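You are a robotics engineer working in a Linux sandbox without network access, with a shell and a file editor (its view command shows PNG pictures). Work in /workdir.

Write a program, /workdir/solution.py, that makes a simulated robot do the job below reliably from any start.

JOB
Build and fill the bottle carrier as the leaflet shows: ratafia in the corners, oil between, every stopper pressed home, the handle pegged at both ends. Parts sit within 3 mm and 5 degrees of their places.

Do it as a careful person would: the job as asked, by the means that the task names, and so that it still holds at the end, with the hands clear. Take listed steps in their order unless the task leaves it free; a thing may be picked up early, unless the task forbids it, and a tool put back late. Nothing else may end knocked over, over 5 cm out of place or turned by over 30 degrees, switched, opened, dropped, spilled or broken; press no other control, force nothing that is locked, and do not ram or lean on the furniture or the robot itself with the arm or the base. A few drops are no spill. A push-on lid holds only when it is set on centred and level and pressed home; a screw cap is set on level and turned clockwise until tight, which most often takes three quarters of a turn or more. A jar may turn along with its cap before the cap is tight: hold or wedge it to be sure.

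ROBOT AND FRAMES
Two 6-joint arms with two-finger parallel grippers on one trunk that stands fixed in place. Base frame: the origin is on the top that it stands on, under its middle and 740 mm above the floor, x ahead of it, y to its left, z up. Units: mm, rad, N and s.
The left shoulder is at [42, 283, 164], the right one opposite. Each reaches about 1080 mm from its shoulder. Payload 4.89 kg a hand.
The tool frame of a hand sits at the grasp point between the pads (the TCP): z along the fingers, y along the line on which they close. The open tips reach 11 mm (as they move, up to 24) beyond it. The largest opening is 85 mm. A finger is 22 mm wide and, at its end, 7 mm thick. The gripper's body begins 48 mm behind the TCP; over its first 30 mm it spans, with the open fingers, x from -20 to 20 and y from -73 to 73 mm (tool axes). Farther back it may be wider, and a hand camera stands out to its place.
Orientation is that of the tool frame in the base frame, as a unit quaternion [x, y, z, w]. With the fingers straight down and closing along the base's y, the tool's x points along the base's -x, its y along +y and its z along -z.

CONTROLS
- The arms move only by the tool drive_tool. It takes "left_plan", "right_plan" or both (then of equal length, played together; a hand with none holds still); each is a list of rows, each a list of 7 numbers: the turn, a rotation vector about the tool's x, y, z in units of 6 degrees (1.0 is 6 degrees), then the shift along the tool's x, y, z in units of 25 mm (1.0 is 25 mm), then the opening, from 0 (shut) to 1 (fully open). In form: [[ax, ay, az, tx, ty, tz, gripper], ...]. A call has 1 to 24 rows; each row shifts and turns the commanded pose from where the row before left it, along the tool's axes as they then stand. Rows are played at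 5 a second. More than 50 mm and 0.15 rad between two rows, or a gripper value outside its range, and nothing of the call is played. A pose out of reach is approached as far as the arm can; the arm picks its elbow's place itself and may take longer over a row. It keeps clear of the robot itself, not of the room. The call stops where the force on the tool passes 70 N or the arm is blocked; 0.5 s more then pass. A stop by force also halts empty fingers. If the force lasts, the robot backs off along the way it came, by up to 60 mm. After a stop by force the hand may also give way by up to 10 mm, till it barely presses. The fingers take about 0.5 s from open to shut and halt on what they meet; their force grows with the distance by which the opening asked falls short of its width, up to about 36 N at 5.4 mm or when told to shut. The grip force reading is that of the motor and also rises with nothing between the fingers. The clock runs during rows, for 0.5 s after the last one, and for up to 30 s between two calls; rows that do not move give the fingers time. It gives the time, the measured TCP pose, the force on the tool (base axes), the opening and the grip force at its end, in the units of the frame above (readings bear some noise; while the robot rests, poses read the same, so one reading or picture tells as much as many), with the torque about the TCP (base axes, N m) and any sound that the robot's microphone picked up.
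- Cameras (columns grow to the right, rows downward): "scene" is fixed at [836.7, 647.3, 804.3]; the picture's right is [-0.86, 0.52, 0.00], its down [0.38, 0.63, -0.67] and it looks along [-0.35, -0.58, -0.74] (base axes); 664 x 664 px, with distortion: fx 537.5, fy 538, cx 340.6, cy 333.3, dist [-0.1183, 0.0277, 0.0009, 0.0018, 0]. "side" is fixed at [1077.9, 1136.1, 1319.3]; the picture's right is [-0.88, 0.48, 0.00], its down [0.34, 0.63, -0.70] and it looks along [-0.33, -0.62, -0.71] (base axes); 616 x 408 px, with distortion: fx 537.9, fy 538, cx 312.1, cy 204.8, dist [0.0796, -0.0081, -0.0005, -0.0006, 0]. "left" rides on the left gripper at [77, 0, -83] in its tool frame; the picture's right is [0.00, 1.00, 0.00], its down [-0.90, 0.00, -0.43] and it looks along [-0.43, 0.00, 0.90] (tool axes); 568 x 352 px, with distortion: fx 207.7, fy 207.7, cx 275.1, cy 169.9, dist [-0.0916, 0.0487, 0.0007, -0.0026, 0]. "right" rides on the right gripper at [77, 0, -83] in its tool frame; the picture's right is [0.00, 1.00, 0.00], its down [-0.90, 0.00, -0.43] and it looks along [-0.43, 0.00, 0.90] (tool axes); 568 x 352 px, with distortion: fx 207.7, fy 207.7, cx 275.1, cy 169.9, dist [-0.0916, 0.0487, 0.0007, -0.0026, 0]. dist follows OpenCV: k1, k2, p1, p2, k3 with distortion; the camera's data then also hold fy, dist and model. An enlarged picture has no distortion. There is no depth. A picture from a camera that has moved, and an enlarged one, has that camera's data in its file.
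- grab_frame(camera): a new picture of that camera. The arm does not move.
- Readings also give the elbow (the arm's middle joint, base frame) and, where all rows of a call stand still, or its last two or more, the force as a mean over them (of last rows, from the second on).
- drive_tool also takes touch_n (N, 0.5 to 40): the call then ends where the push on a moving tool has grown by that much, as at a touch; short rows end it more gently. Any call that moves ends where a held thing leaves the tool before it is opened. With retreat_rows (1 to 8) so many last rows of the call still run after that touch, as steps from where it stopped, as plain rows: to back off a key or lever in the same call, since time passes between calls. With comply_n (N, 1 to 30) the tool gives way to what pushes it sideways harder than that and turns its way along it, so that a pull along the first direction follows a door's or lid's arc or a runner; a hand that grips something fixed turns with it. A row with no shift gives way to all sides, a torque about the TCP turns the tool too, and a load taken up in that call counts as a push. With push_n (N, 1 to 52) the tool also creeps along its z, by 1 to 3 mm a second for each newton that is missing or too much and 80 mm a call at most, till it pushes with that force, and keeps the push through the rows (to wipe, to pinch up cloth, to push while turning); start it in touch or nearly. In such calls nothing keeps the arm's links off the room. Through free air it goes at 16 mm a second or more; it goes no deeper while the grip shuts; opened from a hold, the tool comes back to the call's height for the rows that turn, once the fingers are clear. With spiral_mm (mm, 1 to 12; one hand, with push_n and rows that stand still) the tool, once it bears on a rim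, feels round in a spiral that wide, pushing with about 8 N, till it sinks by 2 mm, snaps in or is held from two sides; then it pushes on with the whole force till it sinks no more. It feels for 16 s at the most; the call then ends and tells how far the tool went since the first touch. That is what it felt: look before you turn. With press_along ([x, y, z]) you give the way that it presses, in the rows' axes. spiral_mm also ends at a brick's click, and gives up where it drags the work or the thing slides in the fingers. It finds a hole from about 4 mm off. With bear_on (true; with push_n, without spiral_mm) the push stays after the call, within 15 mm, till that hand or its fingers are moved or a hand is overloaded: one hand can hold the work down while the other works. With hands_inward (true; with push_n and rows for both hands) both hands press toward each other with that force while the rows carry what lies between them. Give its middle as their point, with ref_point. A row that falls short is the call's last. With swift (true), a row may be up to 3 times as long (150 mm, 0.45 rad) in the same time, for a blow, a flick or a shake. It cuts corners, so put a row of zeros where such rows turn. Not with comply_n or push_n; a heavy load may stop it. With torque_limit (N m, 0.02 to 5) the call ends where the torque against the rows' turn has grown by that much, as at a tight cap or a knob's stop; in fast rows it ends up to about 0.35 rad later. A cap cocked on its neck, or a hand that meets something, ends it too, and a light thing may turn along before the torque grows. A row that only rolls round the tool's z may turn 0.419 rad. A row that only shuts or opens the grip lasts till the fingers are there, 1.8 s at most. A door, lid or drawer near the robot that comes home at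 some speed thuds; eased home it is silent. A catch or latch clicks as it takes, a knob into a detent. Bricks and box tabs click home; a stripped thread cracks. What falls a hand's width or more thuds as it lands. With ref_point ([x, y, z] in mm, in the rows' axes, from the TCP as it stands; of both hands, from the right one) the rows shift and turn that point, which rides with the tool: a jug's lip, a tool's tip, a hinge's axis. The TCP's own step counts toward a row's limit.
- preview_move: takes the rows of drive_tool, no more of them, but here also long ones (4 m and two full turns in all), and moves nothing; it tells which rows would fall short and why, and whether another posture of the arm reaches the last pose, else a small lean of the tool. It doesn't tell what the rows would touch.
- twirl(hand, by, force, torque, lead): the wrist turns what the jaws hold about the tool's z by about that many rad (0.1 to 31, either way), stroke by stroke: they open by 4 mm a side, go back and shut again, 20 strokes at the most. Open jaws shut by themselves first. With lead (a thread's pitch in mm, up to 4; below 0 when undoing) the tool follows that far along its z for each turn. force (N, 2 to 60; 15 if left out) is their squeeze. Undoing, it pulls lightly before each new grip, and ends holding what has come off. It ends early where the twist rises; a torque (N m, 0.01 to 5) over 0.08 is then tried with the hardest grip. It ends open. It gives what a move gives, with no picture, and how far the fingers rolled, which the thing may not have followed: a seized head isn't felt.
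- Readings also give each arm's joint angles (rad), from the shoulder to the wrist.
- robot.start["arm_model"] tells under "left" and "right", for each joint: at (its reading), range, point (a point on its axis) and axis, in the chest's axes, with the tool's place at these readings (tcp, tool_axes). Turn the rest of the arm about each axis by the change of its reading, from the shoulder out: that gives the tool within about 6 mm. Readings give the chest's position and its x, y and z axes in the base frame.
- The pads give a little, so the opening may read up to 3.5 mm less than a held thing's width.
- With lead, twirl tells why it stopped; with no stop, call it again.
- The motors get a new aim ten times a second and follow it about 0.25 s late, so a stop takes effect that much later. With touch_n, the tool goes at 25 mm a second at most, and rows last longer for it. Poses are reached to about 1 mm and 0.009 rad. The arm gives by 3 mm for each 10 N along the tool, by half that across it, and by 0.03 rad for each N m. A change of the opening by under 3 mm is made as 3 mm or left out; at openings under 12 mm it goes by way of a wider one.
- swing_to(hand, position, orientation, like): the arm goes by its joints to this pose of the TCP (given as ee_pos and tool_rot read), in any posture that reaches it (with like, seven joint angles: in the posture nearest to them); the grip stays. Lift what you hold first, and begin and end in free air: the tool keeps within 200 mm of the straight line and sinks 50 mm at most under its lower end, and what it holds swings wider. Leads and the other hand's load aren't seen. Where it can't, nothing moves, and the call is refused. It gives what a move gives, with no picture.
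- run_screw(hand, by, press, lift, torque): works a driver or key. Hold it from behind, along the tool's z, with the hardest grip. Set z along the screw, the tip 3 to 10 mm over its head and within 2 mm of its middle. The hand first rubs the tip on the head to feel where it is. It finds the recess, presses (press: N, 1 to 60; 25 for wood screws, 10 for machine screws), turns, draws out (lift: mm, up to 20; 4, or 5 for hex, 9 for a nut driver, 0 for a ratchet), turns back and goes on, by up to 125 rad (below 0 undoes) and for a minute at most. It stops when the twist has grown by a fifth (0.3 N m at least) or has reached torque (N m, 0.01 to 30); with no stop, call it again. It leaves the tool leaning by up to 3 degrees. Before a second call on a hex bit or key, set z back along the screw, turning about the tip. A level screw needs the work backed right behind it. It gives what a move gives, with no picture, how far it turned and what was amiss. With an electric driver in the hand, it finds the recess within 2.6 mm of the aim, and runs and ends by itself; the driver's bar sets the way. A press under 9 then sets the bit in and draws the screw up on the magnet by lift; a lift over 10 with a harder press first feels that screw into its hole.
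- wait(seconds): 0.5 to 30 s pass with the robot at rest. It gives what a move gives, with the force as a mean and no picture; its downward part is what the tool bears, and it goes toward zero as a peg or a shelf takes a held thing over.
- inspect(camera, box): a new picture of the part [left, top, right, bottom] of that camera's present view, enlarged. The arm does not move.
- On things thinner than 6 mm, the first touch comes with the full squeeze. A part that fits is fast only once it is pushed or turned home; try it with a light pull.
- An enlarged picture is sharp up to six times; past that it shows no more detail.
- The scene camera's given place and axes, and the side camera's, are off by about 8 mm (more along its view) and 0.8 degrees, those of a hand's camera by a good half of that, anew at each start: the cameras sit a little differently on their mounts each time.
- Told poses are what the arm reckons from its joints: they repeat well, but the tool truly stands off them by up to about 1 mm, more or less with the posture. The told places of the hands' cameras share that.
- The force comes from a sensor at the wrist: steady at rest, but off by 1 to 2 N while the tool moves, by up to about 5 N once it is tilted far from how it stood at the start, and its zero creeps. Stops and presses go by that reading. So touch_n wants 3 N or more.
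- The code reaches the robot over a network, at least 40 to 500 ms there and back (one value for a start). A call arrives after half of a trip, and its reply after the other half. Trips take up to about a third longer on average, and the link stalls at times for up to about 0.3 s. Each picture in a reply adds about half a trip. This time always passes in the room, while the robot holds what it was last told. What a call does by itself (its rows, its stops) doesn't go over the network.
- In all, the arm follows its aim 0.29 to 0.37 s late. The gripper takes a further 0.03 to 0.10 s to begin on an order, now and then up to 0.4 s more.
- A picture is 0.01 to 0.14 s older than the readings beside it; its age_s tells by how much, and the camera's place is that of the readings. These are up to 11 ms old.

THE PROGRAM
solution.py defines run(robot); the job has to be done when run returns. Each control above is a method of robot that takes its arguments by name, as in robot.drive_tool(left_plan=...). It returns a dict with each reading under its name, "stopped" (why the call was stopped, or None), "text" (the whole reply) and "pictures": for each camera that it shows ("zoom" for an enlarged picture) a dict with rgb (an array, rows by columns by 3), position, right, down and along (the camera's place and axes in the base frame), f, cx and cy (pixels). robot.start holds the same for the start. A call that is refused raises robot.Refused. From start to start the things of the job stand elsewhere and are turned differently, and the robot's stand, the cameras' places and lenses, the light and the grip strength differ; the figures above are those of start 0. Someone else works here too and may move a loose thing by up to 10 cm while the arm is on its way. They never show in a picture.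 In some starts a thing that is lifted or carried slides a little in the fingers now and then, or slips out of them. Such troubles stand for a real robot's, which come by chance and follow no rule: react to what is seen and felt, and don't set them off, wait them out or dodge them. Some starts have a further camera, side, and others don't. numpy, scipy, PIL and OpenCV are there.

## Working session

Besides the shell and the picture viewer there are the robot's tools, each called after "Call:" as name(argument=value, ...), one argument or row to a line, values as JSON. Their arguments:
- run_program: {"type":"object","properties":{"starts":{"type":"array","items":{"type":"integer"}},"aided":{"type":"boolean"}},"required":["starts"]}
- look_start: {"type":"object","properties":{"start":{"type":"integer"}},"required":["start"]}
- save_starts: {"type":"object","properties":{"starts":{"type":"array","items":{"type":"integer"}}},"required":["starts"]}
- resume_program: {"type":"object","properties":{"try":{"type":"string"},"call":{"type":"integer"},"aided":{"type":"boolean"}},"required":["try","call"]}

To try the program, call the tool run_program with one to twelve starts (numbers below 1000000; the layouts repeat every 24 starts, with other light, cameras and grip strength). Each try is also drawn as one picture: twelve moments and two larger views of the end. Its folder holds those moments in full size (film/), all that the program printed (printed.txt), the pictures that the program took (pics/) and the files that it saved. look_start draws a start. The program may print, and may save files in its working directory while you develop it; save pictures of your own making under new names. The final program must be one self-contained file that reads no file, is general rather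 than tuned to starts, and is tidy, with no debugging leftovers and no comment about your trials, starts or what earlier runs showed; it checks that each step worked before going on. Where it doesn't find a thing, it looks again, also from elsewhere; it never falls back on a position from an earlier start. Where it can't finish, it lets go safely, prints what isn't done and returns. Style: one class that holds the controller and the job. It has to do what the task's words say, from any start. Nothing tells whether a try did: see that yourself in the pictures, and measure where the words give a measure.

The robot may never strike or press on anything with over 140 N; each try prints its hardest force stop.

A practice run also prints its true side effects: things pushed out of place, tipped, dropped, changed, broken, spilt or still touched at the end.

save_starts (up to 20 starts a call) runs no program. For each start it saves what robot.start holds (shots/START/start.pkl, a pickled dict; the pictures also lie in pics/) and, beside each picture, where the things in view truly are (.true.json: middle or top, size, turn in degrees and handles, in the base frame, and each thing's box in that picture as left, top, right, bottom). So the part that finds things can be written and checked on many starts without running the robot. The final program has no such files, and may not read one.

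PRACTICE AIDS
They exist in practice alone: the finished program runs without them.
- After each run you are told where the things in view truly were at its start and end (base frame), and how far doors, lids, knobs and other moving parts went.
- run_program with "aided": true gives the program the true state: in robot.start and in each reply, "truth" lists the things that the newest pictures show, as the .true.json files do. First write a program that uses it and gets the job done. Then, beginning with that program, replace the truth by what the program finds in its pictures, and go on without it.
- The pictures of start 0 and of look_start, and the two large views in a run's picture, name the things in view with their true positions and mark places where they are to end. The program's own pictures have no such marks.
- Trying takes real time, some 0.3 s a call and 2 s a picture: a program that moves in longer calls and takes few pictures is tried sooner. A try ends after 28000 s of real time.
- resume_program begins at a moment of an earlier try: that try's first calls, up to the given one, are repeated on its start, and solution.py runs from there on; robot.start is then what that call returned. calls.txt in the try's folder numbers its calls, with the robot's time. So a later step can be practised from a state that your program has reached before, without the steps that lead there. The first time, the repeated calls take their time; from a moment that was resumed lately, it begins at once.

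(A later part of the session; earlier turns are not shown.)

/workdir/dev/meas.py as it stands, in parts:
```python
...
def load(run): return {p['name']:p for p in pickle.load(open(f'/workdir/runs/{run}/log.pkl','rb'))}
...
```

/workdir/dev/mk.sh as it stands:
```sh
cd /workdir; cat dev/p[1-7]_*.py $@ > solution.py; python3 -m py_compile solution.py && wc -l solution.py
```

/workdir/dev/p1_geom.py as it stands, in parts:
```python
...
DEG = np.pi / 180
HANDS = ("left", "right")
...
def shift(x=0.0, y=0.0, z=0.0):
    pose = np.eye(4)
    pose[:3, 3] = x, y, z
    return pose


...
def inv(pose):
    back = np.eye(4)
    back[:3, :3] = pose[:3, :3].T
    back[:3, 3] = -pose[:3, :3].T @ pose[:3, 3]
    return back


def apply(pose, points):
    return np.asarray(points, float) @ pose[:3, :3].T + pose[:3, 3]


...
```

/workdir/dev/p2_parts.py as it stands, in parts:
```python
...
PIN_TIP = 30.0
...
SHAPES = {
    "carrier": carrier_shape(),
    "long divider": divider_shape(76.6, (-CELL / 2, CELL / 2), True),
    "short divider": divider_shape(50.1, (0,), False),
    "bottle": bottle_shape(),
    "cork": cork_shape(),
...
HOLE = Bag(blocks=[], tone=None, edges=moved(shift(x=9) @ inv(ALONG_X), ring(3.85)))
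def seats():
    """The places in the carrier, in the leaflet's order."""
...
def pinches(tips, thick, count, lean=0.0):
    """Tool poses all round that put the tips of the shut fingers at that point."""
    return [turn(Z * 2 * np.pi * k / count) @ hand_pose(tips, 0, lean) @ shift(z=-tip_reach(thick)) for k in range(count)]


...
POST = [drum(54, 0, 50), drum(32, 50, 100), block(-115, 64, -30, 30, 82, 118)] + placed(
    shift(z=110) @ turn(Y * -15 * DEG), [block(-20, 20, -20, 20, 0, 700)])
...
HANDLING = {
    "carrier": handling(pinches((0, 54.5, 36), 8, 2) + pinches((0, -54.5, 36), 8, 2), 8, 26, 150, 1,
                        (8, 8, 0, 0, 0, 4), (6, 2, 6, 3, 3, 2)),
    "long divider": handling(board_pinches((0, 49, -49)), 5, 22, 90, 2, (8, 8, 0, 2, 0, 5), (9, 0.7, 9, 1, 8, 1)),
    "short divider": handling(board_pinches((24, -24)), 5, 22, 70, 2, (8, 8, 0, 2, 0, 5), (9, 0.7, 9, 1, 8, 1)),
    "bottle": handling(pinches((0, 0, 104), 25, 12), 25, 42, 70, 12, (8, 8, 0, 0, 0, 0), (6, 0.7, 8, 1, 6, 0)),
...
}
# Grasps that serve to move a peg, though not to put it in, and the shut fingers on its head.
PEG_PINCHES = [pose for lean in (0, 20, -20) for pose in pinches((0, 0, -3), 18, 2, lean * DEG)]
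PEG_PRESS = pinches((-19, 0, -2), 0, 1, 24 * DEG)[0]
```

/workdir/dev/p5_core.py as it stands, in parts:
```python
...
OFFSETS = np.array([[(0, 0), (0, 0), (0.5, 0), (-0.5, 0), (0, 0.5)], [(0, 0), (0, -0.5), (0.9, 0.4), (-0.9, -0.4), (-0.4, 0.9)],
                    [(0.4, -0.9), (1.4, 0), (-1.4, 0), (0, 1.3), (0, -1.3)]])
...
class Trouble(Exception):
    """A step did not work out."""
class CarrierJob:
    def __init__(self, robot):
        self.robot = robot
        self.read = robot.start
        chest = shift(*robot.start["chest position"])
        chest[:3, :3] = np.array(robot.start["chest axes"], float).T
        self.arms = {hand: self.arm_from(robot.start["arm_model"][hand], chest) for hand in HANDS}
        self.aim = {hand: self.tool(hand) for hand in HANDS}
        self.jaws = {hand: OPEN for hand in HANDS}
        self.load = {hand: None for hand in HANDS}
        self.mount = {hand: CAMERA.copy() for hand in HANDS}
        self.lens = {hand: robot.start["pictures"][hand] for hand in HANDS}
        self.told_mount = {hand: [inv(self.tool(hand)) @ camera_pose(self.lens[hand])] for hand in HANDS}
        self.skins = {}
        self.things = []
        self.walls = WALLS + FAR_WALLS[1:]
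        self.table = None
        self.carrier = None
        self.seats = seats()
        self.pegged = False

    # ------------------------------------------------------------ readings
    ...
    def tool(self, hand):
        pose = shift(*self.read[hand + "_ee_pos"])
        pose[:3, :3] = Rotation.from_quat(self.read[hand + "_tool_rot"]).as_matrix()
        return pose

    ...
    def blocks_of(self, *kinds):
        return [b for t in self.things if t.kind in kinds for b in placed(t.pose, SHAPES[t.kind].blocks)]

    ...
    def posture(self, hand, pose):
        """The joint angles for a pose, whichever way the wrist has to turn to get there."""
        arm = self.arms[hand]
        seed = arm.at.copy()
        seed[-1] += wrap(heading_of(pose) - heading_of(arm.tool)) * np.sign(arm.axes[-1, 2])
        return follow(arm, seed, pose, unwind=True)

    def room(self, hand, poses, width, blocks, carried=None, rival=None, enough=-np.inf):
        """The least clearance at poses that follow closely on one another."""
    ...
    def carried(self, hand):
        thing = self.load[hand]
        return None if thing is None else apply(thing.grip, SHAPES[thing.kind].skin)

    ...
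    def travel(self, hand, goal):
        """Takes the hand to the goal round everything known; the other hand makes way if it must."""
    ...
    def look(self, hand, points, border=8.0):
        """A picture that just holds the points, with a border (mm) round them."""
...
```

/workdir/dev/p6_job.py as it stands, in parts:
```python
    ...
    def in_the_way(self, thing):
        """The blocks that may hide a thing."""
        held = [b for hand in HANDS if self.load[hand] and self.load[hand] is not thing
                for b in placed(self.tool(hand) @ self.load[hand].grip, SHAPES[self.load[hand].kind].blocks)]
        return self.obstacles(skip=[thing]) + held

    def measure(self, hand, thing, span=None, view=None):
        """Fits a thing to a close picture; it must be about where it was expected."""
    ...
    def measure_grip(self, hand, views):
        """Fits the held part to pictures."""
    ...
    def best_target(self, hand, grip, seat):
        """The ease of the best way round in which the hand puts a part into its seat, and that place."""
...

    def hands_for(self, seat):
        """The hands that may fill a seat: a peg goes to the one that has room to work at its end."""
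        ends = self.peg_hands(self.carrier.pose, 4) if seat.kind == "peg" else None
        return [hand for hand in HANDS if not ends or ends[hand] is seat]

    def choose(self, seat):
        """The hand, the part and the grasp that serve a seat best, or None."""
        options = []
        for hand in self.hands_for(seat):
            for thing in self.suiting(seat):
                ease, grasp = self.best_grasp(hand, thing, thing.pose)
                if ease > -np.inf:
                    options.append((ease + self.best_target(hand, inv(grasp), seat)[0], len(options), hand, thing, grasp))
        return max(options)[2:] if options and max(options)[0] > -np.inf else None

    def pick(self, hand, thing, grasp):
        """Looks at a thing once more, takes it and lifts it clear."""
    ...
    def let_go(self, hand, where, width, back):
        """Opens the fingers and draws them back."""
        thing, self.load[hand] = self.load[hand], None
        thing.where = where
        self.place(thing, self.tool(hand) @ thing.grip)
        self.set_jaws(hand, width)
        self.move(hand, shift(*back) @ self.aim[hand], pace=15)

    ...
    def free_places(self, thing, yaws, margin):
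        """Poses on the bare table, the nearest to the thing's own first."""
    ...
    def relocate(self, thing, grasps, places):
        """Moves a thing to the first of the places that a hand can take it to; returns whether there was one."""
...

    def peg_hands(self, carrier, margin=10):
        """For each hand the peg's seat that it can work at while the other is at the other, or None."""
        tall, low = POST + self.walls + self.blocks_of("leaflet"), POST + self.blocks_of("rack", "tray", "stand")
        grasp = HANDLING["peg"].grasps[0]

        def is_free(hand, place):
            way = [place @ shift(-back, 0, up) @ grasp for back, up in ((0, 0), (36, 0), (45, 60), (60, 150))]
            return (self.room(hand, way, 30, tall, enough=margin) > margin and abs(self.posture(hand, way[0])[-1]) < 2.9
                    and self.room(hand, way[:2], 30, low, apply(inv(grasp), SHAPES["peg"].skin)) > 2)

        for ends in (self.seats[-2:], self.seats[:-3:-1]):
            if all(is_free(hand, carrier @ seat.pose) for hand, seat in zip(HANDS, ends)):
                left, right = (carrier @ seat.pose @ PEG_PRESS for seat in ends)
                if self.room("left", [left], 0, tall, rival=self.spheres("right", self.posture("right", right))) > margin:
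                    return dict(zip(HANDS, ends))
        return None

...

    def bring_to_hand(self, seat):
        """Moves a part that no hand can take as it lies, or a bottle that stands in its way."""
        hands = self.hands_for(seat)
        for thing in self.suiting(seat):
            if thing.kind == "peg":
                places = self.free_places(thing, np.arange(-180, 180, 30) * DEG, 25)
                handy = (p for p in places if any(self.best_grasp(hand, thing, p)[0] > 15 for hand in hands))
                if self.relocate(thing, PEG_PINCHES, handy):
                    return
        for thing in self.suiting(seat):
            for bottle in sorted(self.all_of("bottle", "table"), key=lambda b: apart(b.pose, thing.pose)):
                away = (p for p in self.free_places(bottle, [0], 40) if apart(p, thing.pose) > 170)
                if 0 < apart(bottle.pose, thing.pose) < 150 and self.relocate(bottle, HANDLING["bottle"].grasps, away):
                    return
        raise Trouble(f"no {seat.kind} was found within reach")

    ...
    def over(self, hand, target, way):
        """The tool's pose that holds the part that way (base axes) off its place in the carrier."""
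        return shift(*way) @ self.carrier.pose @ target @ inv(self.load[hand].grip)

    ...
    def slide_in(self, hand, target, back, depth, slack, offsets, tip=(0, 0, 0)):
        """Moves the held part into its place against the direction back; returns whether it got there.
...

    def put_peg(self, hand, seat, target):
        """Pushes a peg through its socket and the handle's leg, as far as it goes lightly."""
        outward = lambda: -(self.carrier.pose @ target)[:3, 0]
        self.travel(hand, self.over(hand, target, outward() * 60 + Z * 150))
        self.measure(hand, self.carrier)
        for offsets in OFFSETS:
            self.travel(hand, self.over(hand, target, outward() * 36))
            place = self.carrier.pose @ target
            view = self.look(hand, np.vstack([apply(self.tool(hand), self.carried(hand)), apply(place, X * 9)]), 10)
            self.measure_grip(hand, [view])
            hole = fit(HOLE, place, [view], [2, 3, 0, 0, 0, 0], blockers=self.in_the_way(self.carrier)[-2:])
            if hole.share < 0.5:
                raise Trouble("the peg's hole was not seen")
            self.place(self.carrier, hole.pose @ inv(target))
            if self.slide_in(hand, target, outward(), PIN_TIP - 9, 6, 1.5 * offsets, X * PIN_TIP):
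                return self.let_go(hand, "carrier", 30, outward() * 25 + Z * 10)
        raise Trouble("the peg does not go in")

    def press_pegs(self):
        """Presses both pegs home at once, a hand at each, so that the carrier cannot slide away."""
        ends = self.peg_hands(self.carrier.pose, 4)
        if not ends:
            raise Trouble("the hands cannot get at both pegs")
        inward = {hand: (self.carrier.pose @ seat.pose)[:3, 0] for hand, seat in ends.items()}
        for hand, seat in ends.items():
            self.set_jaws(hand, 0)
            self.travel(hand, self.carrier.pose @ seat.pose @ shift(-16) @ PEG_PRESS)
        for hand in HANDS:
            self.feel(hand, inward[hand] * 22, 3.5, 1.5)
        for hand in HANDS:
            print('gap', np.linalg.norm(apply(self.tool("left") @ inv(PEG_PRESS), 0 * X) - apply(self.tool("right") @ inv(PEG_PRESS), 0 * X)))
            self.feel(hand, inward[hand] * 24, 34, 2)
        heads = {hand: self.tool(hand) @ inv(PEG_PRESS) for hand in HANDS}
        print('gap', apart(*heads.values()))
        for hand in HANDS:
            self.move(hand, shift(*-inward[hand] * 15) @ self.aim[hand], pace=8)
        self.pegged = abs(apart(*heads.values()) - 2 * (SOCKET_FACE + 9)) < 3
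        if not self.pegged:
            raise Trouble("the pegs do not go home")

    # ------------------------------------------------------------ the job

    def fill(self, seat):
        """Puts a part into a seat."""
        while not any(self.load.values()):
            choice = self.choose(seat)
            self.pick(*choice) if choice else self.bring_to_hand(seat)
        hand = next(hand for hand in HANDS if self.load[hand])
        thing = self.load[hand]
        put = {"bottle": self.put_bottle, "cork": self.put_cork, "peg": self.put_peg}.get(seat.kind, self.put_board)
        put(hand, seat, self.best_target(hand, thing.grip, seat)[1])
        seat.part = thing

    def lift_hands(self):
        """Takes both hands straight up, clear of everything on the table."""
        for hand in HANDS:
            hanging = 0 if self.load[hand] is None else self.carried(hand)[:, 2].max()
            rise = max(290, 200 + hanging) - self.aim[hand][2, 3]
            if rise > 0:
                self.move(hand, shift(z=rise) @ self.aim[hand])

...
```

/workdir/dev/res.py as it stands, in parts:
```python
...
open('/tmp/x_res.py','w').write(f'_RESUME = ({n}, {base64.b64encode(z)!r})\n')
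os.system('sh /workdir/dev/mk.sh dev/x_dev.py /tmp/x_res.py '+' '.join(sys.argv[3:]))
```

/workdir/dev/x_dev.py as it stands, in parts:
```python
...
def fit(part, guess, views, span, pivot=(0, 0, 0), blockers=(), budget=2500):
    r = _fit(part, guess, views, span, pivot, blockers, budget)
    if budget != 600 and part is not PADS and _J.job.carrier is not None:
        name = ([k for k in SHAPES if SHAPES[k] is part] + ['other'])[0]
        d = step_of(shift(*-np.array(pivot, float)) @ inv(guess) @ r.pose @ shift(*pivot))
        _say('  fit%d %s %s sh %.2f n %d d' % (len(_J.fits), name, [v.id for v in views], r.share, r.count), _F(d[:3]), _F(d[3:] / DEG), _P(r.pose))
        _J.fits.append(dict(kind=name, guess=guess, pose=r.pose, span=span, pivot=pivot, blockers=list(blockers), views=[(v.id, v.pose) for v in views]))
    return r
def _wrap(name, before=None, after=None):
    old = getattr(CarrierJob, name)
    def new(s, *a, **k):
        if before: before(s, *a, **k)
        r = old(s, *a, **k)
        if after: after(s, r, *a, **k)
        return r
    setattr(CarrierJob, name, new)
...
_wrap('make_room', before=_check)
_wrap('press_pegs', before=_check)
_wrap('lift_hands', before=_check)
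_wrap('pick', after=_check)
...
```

```bash
cd /workdir && python3 - <<'E'
p='dev/p6_job.py'; s=open(p).read()
def cut(s,a,b,new):
    i=s.index(a); k=s.index(b,i); return s[:i]+new+s[k:]
s=cut(s,'    def hands_for(self, seat):','    def choose(self, seat):','''    def hands_for(self, seat):
        return self.peg_hands(self.carrier.pose @ seat.pose, 4) if seat.kind == "peg" else HANDS

''')
s=cut(s,'    def peg_hands(self, carrier, margin=10):','    def bring_to_hand(self, seat):','''    def peg_hands(self, place, margin):
        """The hands that have room to put a peg into that place."""
        tall, low = POST + self.walls + self.blocks_of("leaflet"), POST + self.blocks_of("rack", "tray", "stand")
        grasp = HANDLING["peg"].grasps[0]
        way = [place @ shift(-back, 0, up) @ grasp for back, up in ((0, 0), (36, 0), (45, 60), (60, 150))]
        return [hand for hand in HANDS
                if self.room(hand, way, 30, tall, enough=margin) > margin and abs(self.posture(hand, way[0])[-1]) < 2.9
                and self.room(hand, way[:2], 30, low, apply(inv(grasp), SHAPES["peg"].skin)) > 2]

    def make_room(self):
        """Moves the empty carrier if the hands could not get at its two ends."""
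        will_do = lambda carrier, margin: all(self.peg_hands(carrier @ seat.pose, margin) for seat in self.seats[-2:])
        if not will_do(self.carrier.pose, 10):
            places = self.free_places(self.carrier, np.arange(-90, 91, 15) * DEG, 12)
            if not self.relocate(self.carrier, HANDLING["carrier"].grasps, (p for p in places if will_do(p, 20))):
                raise Trouble("there is no room to work at the carrier's ends")

''')
s=cut(s,'    def put_peg(self, hand, seat, target):','    # ------------------------------------------------------------ the job','''    def put_peg(self, hand, seat, target):
        """Pushes a peg through its socket and the handle's leg until its head meets the socket."""
        outward = lambda: -(self.carrier.pose @ target)[:3, 0]
        for offsets in OFFSETS:
            self.travel(hand, self.over(hand, target, outward() * 60 + Z * 150))
            self.measure(hand, self.carrier)
            self.travel(hand, self.over(hand, target, outward() * 36))
            place = self.carrier.pose @ target
            view = self.look(hand, np.vstack([apply(self.tool(hand), self.carried(hand)), apply(place, X * 9)]), 10)
            self.measure_grip(hand, [view])
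            hole = fit(HOLE, place, [view], [0, 3, 2.5, 0, 0, 0], blockers=self.in_the_way(self.carrier)[-2:])
            aimed = inv(self.carrier.pose) @ hole.pose if hole.share > 0.4 else target
            if self.slide_in(hand, aimed, outward(), PIN_TIP - 9, 1.5, 1.5 * offsets, X * PIN_TIP):
                return self.let_go(hand, "carrier", 30, outward() * 25 + Z * 10)
        raise Trouble("the peg does not go in")

''')
s=cut(s,'    def fill(self, seat):','    def lift_hands(self):','''    def fill(self, seat):
        """Puts a part into a seat."""
        for _ in range(4):
            if not any(self.load.values()):
                choice = self.choose(seat)
                self.pick(*choice) if choice else self.bring_to_hand(seat)
        if not any(self.load.values()):
            raise Trouble(f"no {seat.kind} can be taken")
        hand = next(hand for hand in HANDS if self.load[hand])
        thing = self.load[hand]
        put = {"bottle": self.put_bottle, "cork": self.put_cork, "peg": self.put_peg}.get(seat.kind, self.put_board)
        put(hand, seat, self.best_target(hand, thing.grip, seat)[1])
        seat.part = thing

''')
s=s.replace('''        if not self.pegged:
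            self.press_pegs()
''','')
open(p,'w').write(s)
p='dev/p5_core.py'; s=open(p).read()
s=s.replace("        self.pegged = False\n","")
open(p,'w').write(s)
p='dev/p2_parts.py'; s=open(p).read()
s=s.replace("# Grasps that serve to move a peg, though not to put it in, and the shut fingers on its head.","# Grasps that serve to move a peg, though not to put it in.")
s=s.replace("PEG_PRESS = pinches((-19, 0, -2), 0, 1, 24 * DEG)[0]\n","")
open(p,'w').write(s)
p='dev/x_dev.py'; s=open(p).read()
s=s.replace("_wrap('press_pegs', before=_check)\n","")
open(p,'w').write(s)
E
sh dev/mk.sh dev/x_dev.py
```

```text
1643 solution.py
```

Call:
run_program(
  starts=[0,1,2,4,5,15],
)

```text
start 0: the program ran to its end; ended at 553 s after 276 calls; force stops 0; side effects: bc short0 is still touched; picture: runs/024_start0/film.png
truly, at the start (base frame, mm): wooden bottle carrier middle [457.0, 30.0, 29.0], turned 80.0 degrees; long divider middle [364.0, -179.0, 37.0], turned 71.0 degrees; short divider middle [448.0, -209.0, 37.0], turned 71.0 degrees; short divider middle [406.0, -194.0, 37.0], turned 71.0 degrees; small ratafia bottle middle [586.0, -118.0, 63.0], turned 41.0 degrees; small oil bottle middle [594.0, -231.0, 63.0], turned 72.0 degrees; small ratafia bottle middle [538.0, -306.0, 63.0], turned 177.0 degrees; small ratafia bottle middle [525.0, 221.0, 63.0], turned 115.0 degrees; small oil bottle middle [497.0, 336.0, 63.0], turned -22.0 degrees; small ratafia bottle middle [600.0, 235.0, 63.0], turned 90.0 degrees; carrier handle middle [412.0, 441.0, 100.0], turned -178.0 degrees; handle peg middle [640.0, 25.0, 9.0], turned -91.0 degrees; handle peg middle [565.0, 114.0, 9.0], turned 103.0 degrees; cork stopper middle [418.0,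 221.0, 21.0], turned 94.0 degrees; cork stopper middle [415.0, 269.0, 21.0], turned 94.0 degrees; cork stopper middle [412.0, 317.0, 21.0], turned 94.0 degrees
truly, at the end (base frame, mm): wooden bottle carrier middle [430.0, 31.0, 29.0], turned 79.0 degrees; long divider middle [431.0, 31.0, 31.0], turned 79.0 degrees; short divider middle [439.0, 55.0, 238.0], turned -11.0 degrees; short divider middle [406.0, -194.0, 37.0], turned 71.0 degrees; small ratafia bottle middle [586.0, -118.0, 63.0], turned 41.0 degrees; small oil bottle middle [594.0, -231.0, 63.0], turned 72.0 degrees; small ratafia bottle middle [538.0, -306.0, 63.0], turned 177.0 degrees; small ratafia bottle middle [525.0, 221.0, 63.0], turned 115.0 degrees; small oil bottle middle [497.0, 336.0, 63.0], turned -22.0 degrees; small ratafia bottle middle [600.0, 235.0, 63.0], turned 90.0 degrees; carrier handle middle [412.0, 441.0, 100.0], turned -178.0 degrees; handle peg middle [640.0, 25.0, 9.0], turned -91.0 degrees; handle peg middle [565.0, 114.0, 9.0], turned 103.0 degrees; cork stopper middle [418.0, 221.0, 21.0], turned 94.0 degrees; cork stopper middle [415.0, 269.0, 21.0], turned 94.0 degrees; cork stopper middle [412.0, 317.0, 21.0], turned 94.0 degrees
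Trouble: no clear way for the right hand
Trouble: the short divider does not go in
Trouble: the short divider does not go in
Trouble: the right hand did not get where it was sent: stopped in row 10 (right hand): the arm was blocked (upper arm on something outside); the commanded pose is now the measured one
on.py", line 1013, in move
    self.glide(hand, line(self.aim[hand], goal, pace, 0.11, ease=True), width)
    ~~~~~~~~~~^^^^^^^^^^^^^^^^^^^^^^^^^^^^^^^^^^^^^^^^^^^^^^^^^^^^^^^^^^^^^^^^
  File "solution.py", line 1021, in glide
    raise Trouble(f"the {hand} hand did not get where it was sent: {stopped}")
<run_path>.Trouble: the right hand did not get where it was sent: stopped in row 5 (right hand): the arm was blocked (upper arm on something outside); the commanded pose is now the measured one

start 1: the program ran to its end; ended at 440 s after 142 calls; force stops 0; side effects: none; picture: runs/024_start1/film.png
truly, at the start (base frame, mm): wooden bottle carrier middle [416.0, -70.0, 29.0], turned 6.0 degrees; long divider middle [383.0, -306.0, 37.0], turned 73.0 degrees; short divider middle [469.0, -332.0, 37.0], turned 73.0 degrees; short divider middle [426.0, -319.0, 37.0], turned 73.0 degrees; small ratafia bottle middle [419.0, -180.0, 63.0], turned 90.0 degrees; small oil bottle middle [542.0, -291.0, 63.0], turned 114.0 degrees; small ratafia bottle middle [541.0, -382.0, 63.0], turned -135.0 degrees; small ratafia bottle middle [527.0, 74.0, 63.0], turned 106.0 degrees; small oil bottle middle [554.0, 233.0, 63.0], turned 118.0 degrees; small ratafia bottle middle [627.0, 144.0, 63.0], turned 111.0 degrees; carrier handle middle [474.0, 356.0, 100.0], turned -173.0 degrees; handle peg middle [665.0, -59.0, 9.0], turned -60.0 degrees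; handle peg middle [612.0, 77.0, 9.0], turned 55.0 degrees; cork stopper middle [457.0, 73.0, 21.0], turned 101.0 degrees; cork stopper middle [447.0, 120.0, 21.0], turned 101.0 degrees; cork stopper middle [438.0, 167.0, 21.0], turned 101.0 degrees
truly, at the end (base frame, mm): wooden bottle carrier middle [535.0, -69.0, 29.0], turned 50.0 degrees; long divider middle [383.0, -306.0, 37.0], turned 73.0 degrees; short divider middle [469.0, -332.0, 37.0], turned 73.0 degrees; short divider middle [426.0, -319.0, 37.0], turned 73.0 degrees; small ratafia bottle middle [419.0, -180.0, 63.0], turned 90.0 degrees; small oil bottle middle [542.0, -291.0, 63.0], turned 114.0 degrees; small ratafia bottle middle [541.0, -382.0, 63.0], turned -135.0 degrees; small ratafia bottle middle [527.0, 74.0, 63.0], turned 106.0 degrees; small oil bottle middle [554.0, 233.0, 63.0], turned 118.0 degrees; small ratafia bottle middle [627.0, 144.0, 63.0], turned 111.0 degrees; carrier handle middle [474.0, 356.0, 100.0], turned -173.0 degrees; handle peg middle [665.0, -59.0, 9.0], turned -60.0 degrees; handle peg middle [612.0, 77.0, 9.0], turned 55.0 degrees; cork stopper middle [457.0, 73.0, 21.0], turned 101.0 degrees; cork stopper middle [447.0, 120.0, 21.0], turned 101.0 degrees; cork stopper middle [438.0, 167.0, 21.0], turned 101.0 degrees
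Trouble: no clear way for the left hand
Trouble: no clear way for the left hand
Trouble: no clear way for the left hand
Trouble: no clear way for the left hand

start 2: the program ran to its end; ended at 421 s after 168 calls; force stops 0; side effects: none; picture: runs/024_start2/film.png
truly, at the start (base frame, mm): wooden bottle carrier middle [448.0, -91.0, 29.0], turned -141.0 degrees; long divider middle [356.0, -345.0, 37.0], turned 96.0 degrees; short divider middle [446.0, -335.0, 37.0], turned 96.0 degrees; short divider middle [401.0, -340.0, 37.0], turned 96.0 degrees; small ratafia bottle middle [513.0, -247.0, 63.0], turned 60.0 degrees; small oil bottle middle [590.0, -350.0, 63.0], turned 50.0 degrees; small ratafia bottle middle [407.0, -476.0, 63.0], turned 111.0 degrees; small ratafia bottle middle [529.0, 58.0, 63.0], turned 81.0 degrees; small oil bottle middle [507.0, 157.0, 63.0], turned 111.0 degrees; small ratafia bottle middle [591.0, 167.0, 63.0], turned 111.0 degrees; carrier handle middle [453.0, 279.0, 100.0], turned 177.0 degrees; handle peg middle [602.0, -78.0, 9.0], turned 116.0 degrees; handle peg middle [663.0, -65.0, 9.0], turned 99.0 degrees; cork stopper middle [391.0, 64.0, 21.0], turned 63.0 degrees; cork stopper middle [413.0, 107.0, 21.0], turned 63.0 degrees; cork stopper middle [435.0, 149.0, 21.0], turned 63.0 degrees
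truly, at the end (base frame, mm): wooden bottle carrier middle [400.0, -73.0, 29.0], turned -95.0 degrees; long divider middle [400.0, -72.0, 31.0], turned -95.0 degrees; short divider middle [446.0, -335.0, 37.0], turned 96.0 degrees; short divider middle [401.0, -340.0, 37.0], turned 96.0 degrees; small ratafia bottle middle [513.0, -247.0, 63.0], turned 60.0 degrees; small oil bottle middle [590.0, -350.0, 63.0], turned 50.0 degrees; small ratafia bottle middle [407.0, -476.0, 63.0], turned 111.0 degrees; small ratafia bottle middle [529.0, 58.0, 63.0], turned 81.0 degrees; small oil bottle middle [507.0, 157.0, 63.0], turned 111.0 degrees; small ratafia bottle middle [591.0, 167.0, 63.0], turned 111.0 degrees; carrier handle middle [453.0, 279.0, 100.0], turned 177.0 degrees; handle peg middle [602.0, -78.0, 9.0], turned 116.0 degrees; handle peg middle [663.0, -65.0, 9.0], turned 99.0 degrees; cork stopper middle [391.0, 64.0, 21.0], turned 63.0 degrees; cork stopper middle [413.0, 107.0, 21.0], turned 63.0 degrees; cork stopper middle [435.0, 149.0, 21.0], turned 63.0 degrees
Trouble: the fingers did not close on the carrier
Trouble: no clear way for the right hand
Trouble: no clear way for the left hand
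Trouble: no clear way for the left hand

start 4: the program ran to its end; ended at 129 s after 48 calls; force stops 0; side effects: bc long is still touched; picture: runs/024_start4/film.png
truly, at the start (base frame, mm): wooden bottle carrier middle [435.0, -54.0, 29.0], turned 67.0 degrees; long divider middle [309.0, -321.0, 37.0], turned 116.0 degrees; short divider middle [390.0, -282.0, 37.0], turned 116.0 degrees; short divider middle [350.0, -302.0, 37.0], turned 116.0 degrees; small ratafia bottle middle [568.0, -223.0, 63.0], turned 97.0 degrees; small oil bottle middle [603.0, -295.0, 63.0], turned 52.0 degrees; small ratafia bottle middle [556.0, -406.0, 63.0], turned 77.0 degrees; small ratafia bottle middle [503.0, 125.0, 63.0], turned 126.0 degrees; small oil bottle middle [533.0, 245.0, 63.0], turned 113.0 degrees; small ratafia bottle middle [598.0, 119.0, 63.0], turned 35.0 degrees; carrier handle middle [420.0, 365.0, 100.0], turned 177.0 degrees; handle peg middle [589.0, -133.0, 9.0], turned 46.0 degrees; handle peg middle [580.0, 28.0, 9.0], turned 73.0 degrees; cork stopper middle [426.0, 149.0, 21.0], turned 87.0 degrees; cork stopper middle [428.0, 197.0, 21.0], turned 87.0 degrees; cork stopper middle [430.0, 245.0, 21.0], turned 87.0 degrees
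truly, at the end (base frame, mm): wooden bottle carrier middle [435.0, -54.0, 29.0], turned 67.0 degrees; long divider middle [309.0, -321.0, 166.0], turned 116.0 degrees; short divider middle [390.0, -282.0, 37.0], turned 116.0 degrees; short divider middle [350.0, -302.0, 37.0], turned 116.0 degrees; small ratafia bottle middle [568.0, -223.0, 63.0], turned 97.0 degrees; small oil bottle middle [603.0, -295.0, 63.0], turned 52.0 degrees; small ratafia bottle middle [556.0, -406.0, 63.0], turned 77.0 degrees; small ratafia bottle middle [503.0, 125.0, 63.0], turned 126.0 degrees; small oil bottle middle [533.0, 245.0, 63.0], turned 113.0 degrees; small ratafia bottle middle [598.0, 119.0, 63.0], turned 35.0 degrees; carrier handle middle [420.0, 365.0, 100.0], turned 177.0 degrees; handle peg middle [589.0, -133.0, 9.0], turned 46.0 degrees; handle peg middle [580.0, 28.0, 9.0], turned 73.0 degrees; cork stopper middle [426.0, 149.0, 21.0], turned 87.0 degrees; cork stopper middle [428.0, 197.0, 21.0], turned 87.0 degrees; cork stopper middle [430.0, 245.0, 21.0], turned 87.0 degrees
Trouble: no clear way for the left hand
Trouble: the left hand did not get where it was sent: None
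Trouble: the left hand did not get where it was sent: None
Trouble: the left hand did not get where it was sent: None
hands
    self.move(hand, shift(z=rise) @ self.aim[hand])
    ~~~~~~~~~^^^^^^^^^^^^^^^^^^^^^^^^^^^^^^^^^^^^^^
  File "solution.py", line 1013, in move
    self.glide(hand, line(self.aim[hand], goal, pace, 0.11, ease=True), width)
    ~~~~~~~~~~^^^^^^^^^^^^^^^^^^^^^^^^^^^^^^^^^^^^^^^^^^^^^^^^^^^^^^^^^^^^^^^^
  File "solution.py", line 1021, in glide
    raise Trouble(f"the {hand} hand did not get where it was sent: {stopped}")
<run_path>.Trouble: the left hand did not get where it was sent: None

start 5: the program ran to its end; ended at 761 s after 341 calls; force stops 0; side effects: none; picture: runs/024_start5/film.png
truly, at the start (base frame, mm): wooden bottle carrier middle [466.0, -29.0, 29.0], turned 92.0 degrees; long divider middle [364.0, -240.0, 37.0], turned 91.0 degrees; short divider middle [454.0, -239.0, 37.0], turned 91.0 degrees; short divider middle [409.0, -239.0, 37.0], turned 91.0 degrees; small ratafia bottle middle [599.0, -197.0, 63.0], turned 90.0 degrees; small oil bottle middle [518.0, -236.0, 63.0], turned 138.0 degrees; small ratafia bottle middle [608.0, -404.0, 63.0], turned 49.0 degrees; small ratafia bottle middle [654.0, 1.0, 63.0], turned -142.0 degrees; small oil bottle middle [501.0, 216.0, 63.0], turned 111.0 degrees; small ratafia bottle middle [613.0, 175.0, 63.0], turned 101.0 degrees; carrier handle middle [501.0, 368.0, 100.0], turned 161.0 degrees; handle peg middle [609.0, -90.0, 9.0], turned 12.0 degrees; handle peg middle [587.0, 54.0, 9.0], turned 91.0 degrees; cork stopper middle [417.0, 163.0, 21.0], turned 95.0 degrees; cork stopper middle [413.0, 211.0, 21.0], turned 95.0 degrees; cork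 stopper middle [409.0, 259.0, 21.0], turned 95.0 degrees
truly, at the end (base frame, mm): wooden bottle carrier middle [467.0, -29.0, 29.0], turned 91.0 degrees; long divider middle [467.0, -29.0, 31.0], turned -88.0 degrees; short divider middle [468.0, -55.0, 31.0], turned -179.0 degrees; short divider middle [467.0, -2.0, 31.0], turned 1.0 degrees; small ratafia bottle middle [492.0, 25.0, 69.0], turned 178.0 degrees; small oil bottle middle [442.0, -29.0, 69.0], turned 170.0 degrees; small ratafia bottle middle [608.0, -404.0, 63.0], turned 49.0 degrees; small ratafia bottle middle [443.0, -82.0, 69.0], turned -141.0 degrees; small oil bottle middle [495.0, -27.0, 69.0], turned 80.0 degrees; small ratafia bottle middle [440.0, 24.0, 69.0], turned 43.0 degrees; carrier handle middle [501.0, 368.0, 100.0], turned 161.0 degrees; handle peg middle [609.0, -90.0, 9.0], turned 12.0 degrees; handle peg middle [587.0, 54.0, 9.0], turned 91.0 degrees; cork stopper middle [417.0, 163.0, 21.0], turned 95.0 degrees; cork stopper middle [413.0, 211.0, 21.0], turned 95.0 degrees; cork stopper middle [409.0, 259.0, 21.0], turned 95.0 degrees
Trouble: no bottle was found within reach
Trouble: no bottle was found within reach
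Trouble: no bottle was found within reach
Trouble: no bottle was found within reach

start 15: the program ran to its end; ended at 790 s after 341 calls; force stops 0; side effects: none; picture: runs/024_start15/film.png
truly, at the start (base frame, mm): wooden bottle carrier middle [190.0, 0.0, 29.0], turned -90.0 degrees; long divider middle [331.0, 218.0, 37.0], turned -72.0 degrees; short divider middle [245.0, 191.0, 37.0], turned -72.0 degrees; short divider middle [288.0, 205.0, 37.0], turned -72.0 degrees; small ratafia bottle middle [62.0, 181.0, 63.0], turned -112.0 degrees; small oil bottle middle [141.0, 147.0, 63.0], turned -22.0 degrees; small ratafia bottle middle [167.0, 336.0, 63.0], turned -52.0 degrees; small ratafia bottle middle [168.0, -140.0, 63.0], turned -97.0 degrees; small oil bottle middle [142.0, -238.0, 63.0], turned -36.0 degrees; small ratafia bottle middle [21.0, -182.0, 63.0], turned -86.0 degrees; carrier handle middle [277.0, -398.0, 100.0], turned -16.0 degrees; handle peg middle [71.0, 58.0, 9.0], turned -55.0 degrees; handle peg middle [91.0, -111.0, 9.0], turned -119.0 degrees; cork stopper middle [315.0, -149.0, 21.0], turned -112.0 degrees; cork stopper middle [297.0, -194.0, 21.0], turned -112.0 degrees; cork stopper middle [279.0, -238.0, 21.0], turned -112.0 degrees
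truly, at the end (base frame, mm): wooden bottle carrier middle [190.0, -1.0, 29.0], turned -90.0 degrees; long divider middle [190.0, -1.0, 31.0], turned -90.0 degrees; short divider middle [190.0, -28.0, 31.0], turned 0.0 degrees; short divider middle [190.0, 25.0, 31.0], turned 0.0 degrees; small ratafia bottle middle [217.0, 52.0, 69.0], turned -82.0 degrees; small oil bottle middle [164.0, -1.0, 69.0], turned 38.0 degrees; small ratafia bottle middle [167.0, 336.0, 63.0], turned -52.0 degrees; small ratafia bottle middle [164.0, 53.0, 69.0], turned -98.0 degrees; small oil bottle middle [217.0, 0.0, 69.0], turned 54.0 degrees; small ratafia bottle middle [165.0, -54.0, 69.0], turned -146.0 degrees; carrier handle middle [277.0, -398.0, 100.0], turned -16.0 degrees; handle peg middle [71.0, 58.0, 9.0], turned -55.0 degrees; handle peg middle [91.0, -111.0, 9.0], turned -119.0 degrees; cork stopper middle [315.0, -149.0, 21.0], turned -112.0 degrees; cork stopper middle [297.0, -194.0, 21.0], turned -112.0 degrees; cork stopper middle [279.0, -238.0, 21.0], turned -112.0 degrees
Trouble: no clear way for the right hand
Trouble: no clear way for the right hand
Trouble: no clear way for the right hand
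Trouble: no clear way for the right hand
```

```bash
cd /workdir; grep -v "w 85.0" runs/024_start0/log.txt | cut -c1-200 | head -100
```

```text
   0.0 #0 CHECK
  69.9 #35 STOCK True leafle(278.2 88.0 0.0|6.8 t0.0) carrie(456.6 31.0 0.0|80.0 t0.0) handle(410.8 441.7 12.0|1.8 t0.0) long d(363.8 -177.6 12.0|70.9 t0.0) short (406.4 -192.5 12.0|70.7 t0.0) short (
  69.9 #35 CHECK
  69.9 #35 PICK right carrier (456.6 31.0 0.0|80.0 t0.0) heading 80 cpu 22
  92.7 #36   drive right {} w 26 -> 25.5 (440.0 -280.0 429.3|179.8 t0.3) F [-0.8 0.3 0.1]  
  96.3 #38   fit0 carrier [18] sh 0.96 n 441 d [-1.4 -0.5 0.0] [0.0 0.0 0.1] (456.9 29.5 0.0|80.1 t0.0)
  99.3 #39   settle  [0.24 -0.52 0.36] [-0.07 0.09 -0.09]
 101.5 #40   drive right {'touch_n': 6} w None -> 25.5 (510.3 20.5 60.3|-100.0 t0.1) F [0.0 0.0 0.6]  
 101.5 #40   settle  [0.27 -0.32 0.05] [-0.07 0.09 -0.09]
 103.1 #41   drive right {} w 0 -> 8.1 (510.3 20.5 60.3|-100.0 t0.1) F [-0.3 0.3 1.0]  
 105.3 #42 CHECK
 108.7 #44   settle  [0.07 0.39 0.00] [0.22 -0.26 0.08]
 112.2 #45   drive right {'touch_n': 4} w None -> 8.1 (490.1 21.8 60.8|-100.0 t0.2) F [-0.5 0.1 -1.8] stopped in row 14 (right hand): TO 
 113.8 #46   drive right {} w 26 -> 26.5 (490.0 21.8 60.9|-100.0 t0.3) F [-0.4 0.5 0.4]  
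 117.4 #48   fit1 carrier [19] sh 0.94 n 431 d [-0.2 -0.5 0.0] [0.0 0.0 0.2] (436.5 30.4 0.0|80.3 t0.0)
 117.4 #48 CHECK
 117.4 #48 PICK right long divider (363.8 -177.6 12.0|70.9 t0.0) heading 71 cpu 23
 119.8 #49   drive right {} w 22 -> 22.4 (489.9 21.2 210.8|-100.0 t0.3) F [-0.3 0.4 -0.4]  
 123.5 #51   fit2 long divider [20] sh 0.98 n 363 d [-0.8 0.3 -0.0] [0.3 0.0 -0.0] (363.2 -178.2 12.0|70.9 t0.3)
 126.0 #52   settle  [0.30 0.18 -0.06] [-0.01 0.20 0.17]
 128.2 #53   drive right {'touch_n': 6} w None -> 22.4 (347.6 -224.7 69.0|-109.0 t0.3) F [-0.3 0.4 0.4]  
 128.2 #53   settle  [-0.02 0.19 -0.15] [-0.01 0.20 0.17]
 129.8 #54   drive right {} w 0 -> 4.7 (347.6 -224.8 69.0|-109.0 t0.3) F [-0.3 0.2 0.6]  
 132.0 #55 CHECK
 132.0 #55 PRINT Trouble: no clear way for the right hand
 132.0 #55 CHECK
 156.9 #64 STOCK True leafle(278.5 85.0 0.0|6.8 t0.0) carrie(436.4 31.7 0.0|80.2 t0.0) handle(410.8 441.7 12.0|1.8 t0.0) short (406.4 -192.8 12.0|70.7 t0.0) short (449.2 -206.8 12.0|70.9 t0.0) cork(41
 156.9 #64 CHECK
 176.2 #67   watch True (423.0 116.0 311.6|100.1 t14.9)
 176.2 #68   fit3 carrier [24] sh 0.82 n 274 d [-1.1 -0.0 0.0] [0.0 0.0 0.0] (436.2 30.5 0.0|80.3 t0.0)
 176.2 #70   fit4 carrier [26] sh 0.98 n 524 d [0.6 0.0 0.0] [0.0 0.0 -0.1] (436.3 31.1 0.0|80.1 t0.0)
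 176.2 #70   fit5 long divider [25, 26] sh 0.82 n 376 d [-0.4 -0.3 0.7] [-0.1 -0.1 0.5] (436.9 30.7 79.7|80.6 t0.3)
 179.0 #72   fit6 carrier [27] sh 0.93 n 288 d [-0.1 -0.0 0.0] [0.0 0.0 0.0] (436.3 30.4 0.0|80.3 t0.0)
 179.0 #74   fit7 carrier [29] sh 0.99 n 510 d [0.6 0.1 0.1] [-0.0 -0.0 -0.1] (436.3 31.1 0.1|80.2 t0.0)
 179.0 #74   fit8 long divider [28, 29] sh 0.84 n 391 d [-0.0 0.3 -0.3] [0.1 1.0 -0.4] (436.6 29.2 63.5|79.7 t1.2)
 181.9 #75   settle  [-0.23 -0.19 0.54] [0.08 -0.02 -0.08]
 183.9 #76   drive right {'touch_n': 4} w None -> 4.7 (427.7 -17.9 109.7|-99.7 t1.1) F [-0.1 0.6 0.6]  
 187.4 #77   drive right {'touch_n': 6} w None -> 4.7 (428.2 -17.4 63.4|-99.7 t1.1) F [-0.5 -0.1 0.8] stopped in row 13 (right hand): TO 
 187.4 #77   slide_in True short 0.82
 189.0 #78   drive right {} w 17 -> 16.9 (428.2 -17.4 63.4|-99.7 t1.1) F [-0.4 -0.1 -0.1]  
 191.6 #79 CHECK
 191.6 #79 PICK right short divider (449.2 -206.8 12.0|70.9 t0.0) heading 71 cpu 33
 193.9 #80   drive right {} w 22 -> 22.1 (428.5 -18.4 133.0|-99.7 t1.1) F [0.0 0.5 0.0]  
 198.2 #82   fit9 short divider [30] sh 0.97 n 221 d [-1.7 0.8 0.0] [0.3 -0.0 0.1] (447.9 -208.1 12.0|71.0 t0.3)
 200.5 #83   settle  [0.04 0.11 -0.26] [0.18 -0.24 -0.19]
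 202.7 #84   drive right {'touch_n': 6} w None -> 22.1 (440.6 -231.2 68.9|-109.2 t0.5) F [-0.4 0.5 0.3]  
 202.7 #84   settle  [-0.21 0.31 -0.26] [0.18 -0.24 -0.19]
 204.3 #85   drive right {} w 0 -> 4.7 (440.5 -231.2 69.0|-109.2 t0.5) F [-0.2 0.1 0.6]  
 206.5 #86 CHECK
 218.5 #89   watch False (439.9 280.2 430.2|-179.9 t0.4)
 218.5 #90   fit10 carrier [31] sh 0.97 n 435 d [1.4 0.1 0.0] [0.0 0.0 -0.0] (436.3 31.8 0.0|80.3 t0.0)
 218.5 #91   fit11 short divider [32] sh 0.82 n 75 d [7.0 0.1 6.0] [0.4 6.2 0.5] (442.4 57.7 83.8|-8.9 t6.1)
 221.3 #93   fit12 carrier [33] sh 0.91 n 397 d [-0.3 0.1 0.0] [0.0 0.0 -0.0] (436.2 31.5 0.0|80.2 t0.0)
 221.3 #94   fit13 short divider [34] sh 0.90 n 74 d [0.8 0.0 6.1] [0.3 1.7 0.4] (440.3 58.9 72.6|-9.0 t1.7)
 228.8 #98   settle [1.3 -0.4 1.6][-0.0 -0.2 0.9] [-0.57 0.09 0.03] [0.28 0.40 0.01]
 230.2 #99   drive right {'touch_n': 4} w None -> 4.7 (407.2 63.1 103.7|169.2 t8.2) F [-0.3 0.0 0.2] stopped in row 4 (right hand): TOU 
 235.4 #102   settle  [-0.20 -0.08 -0.02] [0.12 -0.05 0.02]
 236.7 #103   drive right {'touch_n': 4} w None -> 4.7 (408.0 63.0 103.4|169.2 t7.6) F [0.1 -0.3 0.8] stopped in row 3 (right hand): TOU 
 241.9 #106   settle  [0.26 0.13 0.12] [-0.24 -0.24 0.04]
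 243.4 #107   drive right {'touch_n': 4} w None -> 4.7 (407.9 63.4 103.5|169.2 t7.5) F [-0.4 -0.3 1.3] stopped in row 4 (right hand): TOU 
 248.7 #110   settle  [-0.24 0.24 -0.02] [0.12 -0.05 0.02]
 250.0 #111   drive right {'touch_n': 4} w None -> 4.7 (408.3 63.1 103.3|169.2 t7.6) F [-0.3 -0.2 0.7] stopped in row 3 (right hand): TOU 
 256.8 #115   settle [-0.4 0.5 -0.3] [-0.28 0.34 -0.32] [0.12 -0.05 0.02]
 258.1 #116   drive right {'touch_n': 4} w None -> 4.7 (407.9 62.5 103.5|169.2 t7.6) F [-0.3 0.6 0.8] stopped in row 4 (right hand): TOU 
 259.9 #117   slide_in False short 58.92
 261.7 #119   fit14 carrier [35] sh 0.92 n 401 d [-0.2 8.7 0.0] [0.0 0.0 0.1] (427.5 32.8 0.0|80.3 t0.0)
 261.7 #120   fit15 short divider [36] sh 0.68 n 62 d [-2.5 0.4 -1.9] [-0.4 2.5 -0.2] (437.1 58.5 61.6|-10.0 t2.6)
 264.2 #121   settle  [-0.14 -0.28 -0.22] [-0.42 -0.13 -0.22]
 265.5 #122   drive right {'touch_n': 4} w None -> 4.7 (401.1 63.9 105.7|169.2 t9.9) F [0.3 0.3 0.8] stopped in row 3 (right hand): TOU 
 269.2 #124   settle  [-0.05 0.21 -0.33] [0.21 0.05 0.19]
 270.8 #125   drive right {'touch_n': 4} w None -> 4.7 (401.2 64.0 105.7|169.6 t10.2) F [-0.2 -0.5 1.2] stopped in row 4 (right hand): TOU 
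 279.2 #130   settle [-0.5 -0.1 -0.3][0.5 0.3 0.4] [-0.44 0.24 -0.47] [0.21 0.05 0.19]
 280.4 #131   drive right {'touch_n': 4} w None -> 4.7 (399.7 63.4 105.8|169.6 t10.2) F [0.2 -0.3 0.9] stopped in row 3 (right hand): TOU 
 285.6 #134   settle  [0.08 0.25 0.15] [-0.15 -0.15 0.22]
 286.9 #135   drive right {'touch_n': 4} w None -> 4.7 (402.1 63.9 105.3|169.6 t10.0) F [-0.2 -0.4 1.0] stopped in row 3 (right hand): TOU 
 295.3 #140   settle [-0.4 0.1 0.1][0.7 0.1 -0.1] [-0.23 -0.11 -0.10] [-0.15 -0.15 0.22]
 296.8 #141   drive right {'touch_n': 4} w None -> 4.7 (401.4 62.9 105.5|169.6 t10.0) F [-0.2 -0.4 1.6] stopped in row 4 (right hand): TOU 
 298.5 #142   slide_in False short 59.08
 300.4 #144   fit16 carrier [37] sh 0.93 n 406 d [-0.5 0.2 0.0] [0.0 0.0 0.0] (427.2 32.4 0.0|80.3 t0.0)
 300.4 #145   fit17 short divider [38] sh 0.89 n 96 d [-5.0 0.0 -3.9] [0.1 6.6 -0.1] (423.3 59.7 57.9|-9.6 t6.8)
 306.3 #148   settle [0.3 -0.2 0.4] [-0.23 -0.18 -0.50] [-0.03 0.16 0.14]
 307.8 #149   drive right {'touch_n': 4} w None -> 4.7 (403.5 63.8 108.9|169.7 t17.0) F [-0.5 -0.5 0.1] stopped in row 4 (right hand): TOU 
 316.1 #154   settle [-0.9 0.0 -0.1][0.2 0.5 -0.1] [-0.52 0.08 0.00] [0.09 0.15 0.12]
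 317.9 #155   drive right {'touch_n': 4} w None -> 4.7 (401.6 63.0 106.8|169.7 t17.0) F [-0.5 -0.3 1.1] stopped in row 5 (right hand): TOU 
 323.1 #158   settle  [0.12 0.19 -0.19] [0.08 0.04 0.12]
 325.0 #159   drive right {'touch_n': 4} w None -> 4.7 (405.3 62.8 106.6|169.7 t16.9) F [-0.7 -0.4 1.4] stopped in row 6 (right hand): TOU 
 335.0 #165   settle [0.1 1.0 -0.2][-0.3 -0.3 -0.3][-0.4 -0.3 0.7] [0.46 0.08 -0.40] [0.08 0.04 0.12]
 336.4 #166   drive right {'touch_n': 4} w None -> 4.7 (404.0 61.4 110.6|169.7 t17.0) F [-0.6 -0.3 1.4] stopped in row 3 (right hand): TOU 
 346.3 #172   settle [0.2 -0.2 -0.1][0.0 0.8 -0.4][-0.4 -0.5 0.3] [0.11 -0.11 -0.61] [0.08 0.04 0.12]
 348.2 #173   drive right {'touch_n': 4} w None -> 4.7 (404.3 64.3 106.7|169.7 t16.9) F [-0.3 -0.1 1.2] stopped in row 6 (right hand): TOU 
 350.0 #174   slide_in False short 59.07
 350.0 #174 PRINT Trouble: the short divider does not go in
 350.0 #174 CHECK
 388.7 #189 STOCK True leafle(278.7 84.8 0.0|6.8 t0.0) carrie(429.4 32.9 0.0|79.6 t0.0) handle(411.1 441.6 12.0|1.8 t0.0) short (405.9 -192.5 12.0|70.7 t0.0) cork(417.7 222.4 6.0|0.0 t0.0) cork(410.8 
 388.7 #189 CHECK
 404.3 #191   watch False (440.0 279.7 430.0|-180.0 t0.2)
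 404.3 #192   fit18 carrier [45] sh 0.94 n 488 d [-0.7 0.1 0.0] [0.0 0.0 0.2] (429.2 32.2 0.0|79.8 t0.0)
 404.3 #193   fit19 short divider [46] sh 0.79 n 89 d [-0.9 -0.1 1.6] [-0.1 -0.1 -0.0] (432.8 59.0 81.8|-10.2 t0.2)
 406.9 #195   fit20 carrier [47] sh 0.89 n 459 d [0.3 0.2 0.0] [0.0 0.0 -0.0] (429.0 32.5 0.0|79.7 t0.0)
 406.9 #196   fit21 short divider [48] sh 0.84 n 92 d [1.7 0.1 -0.8] [-0.0 2.1 -0.1] (433.8 58.5 63.4|-10.3 t2.3)
```

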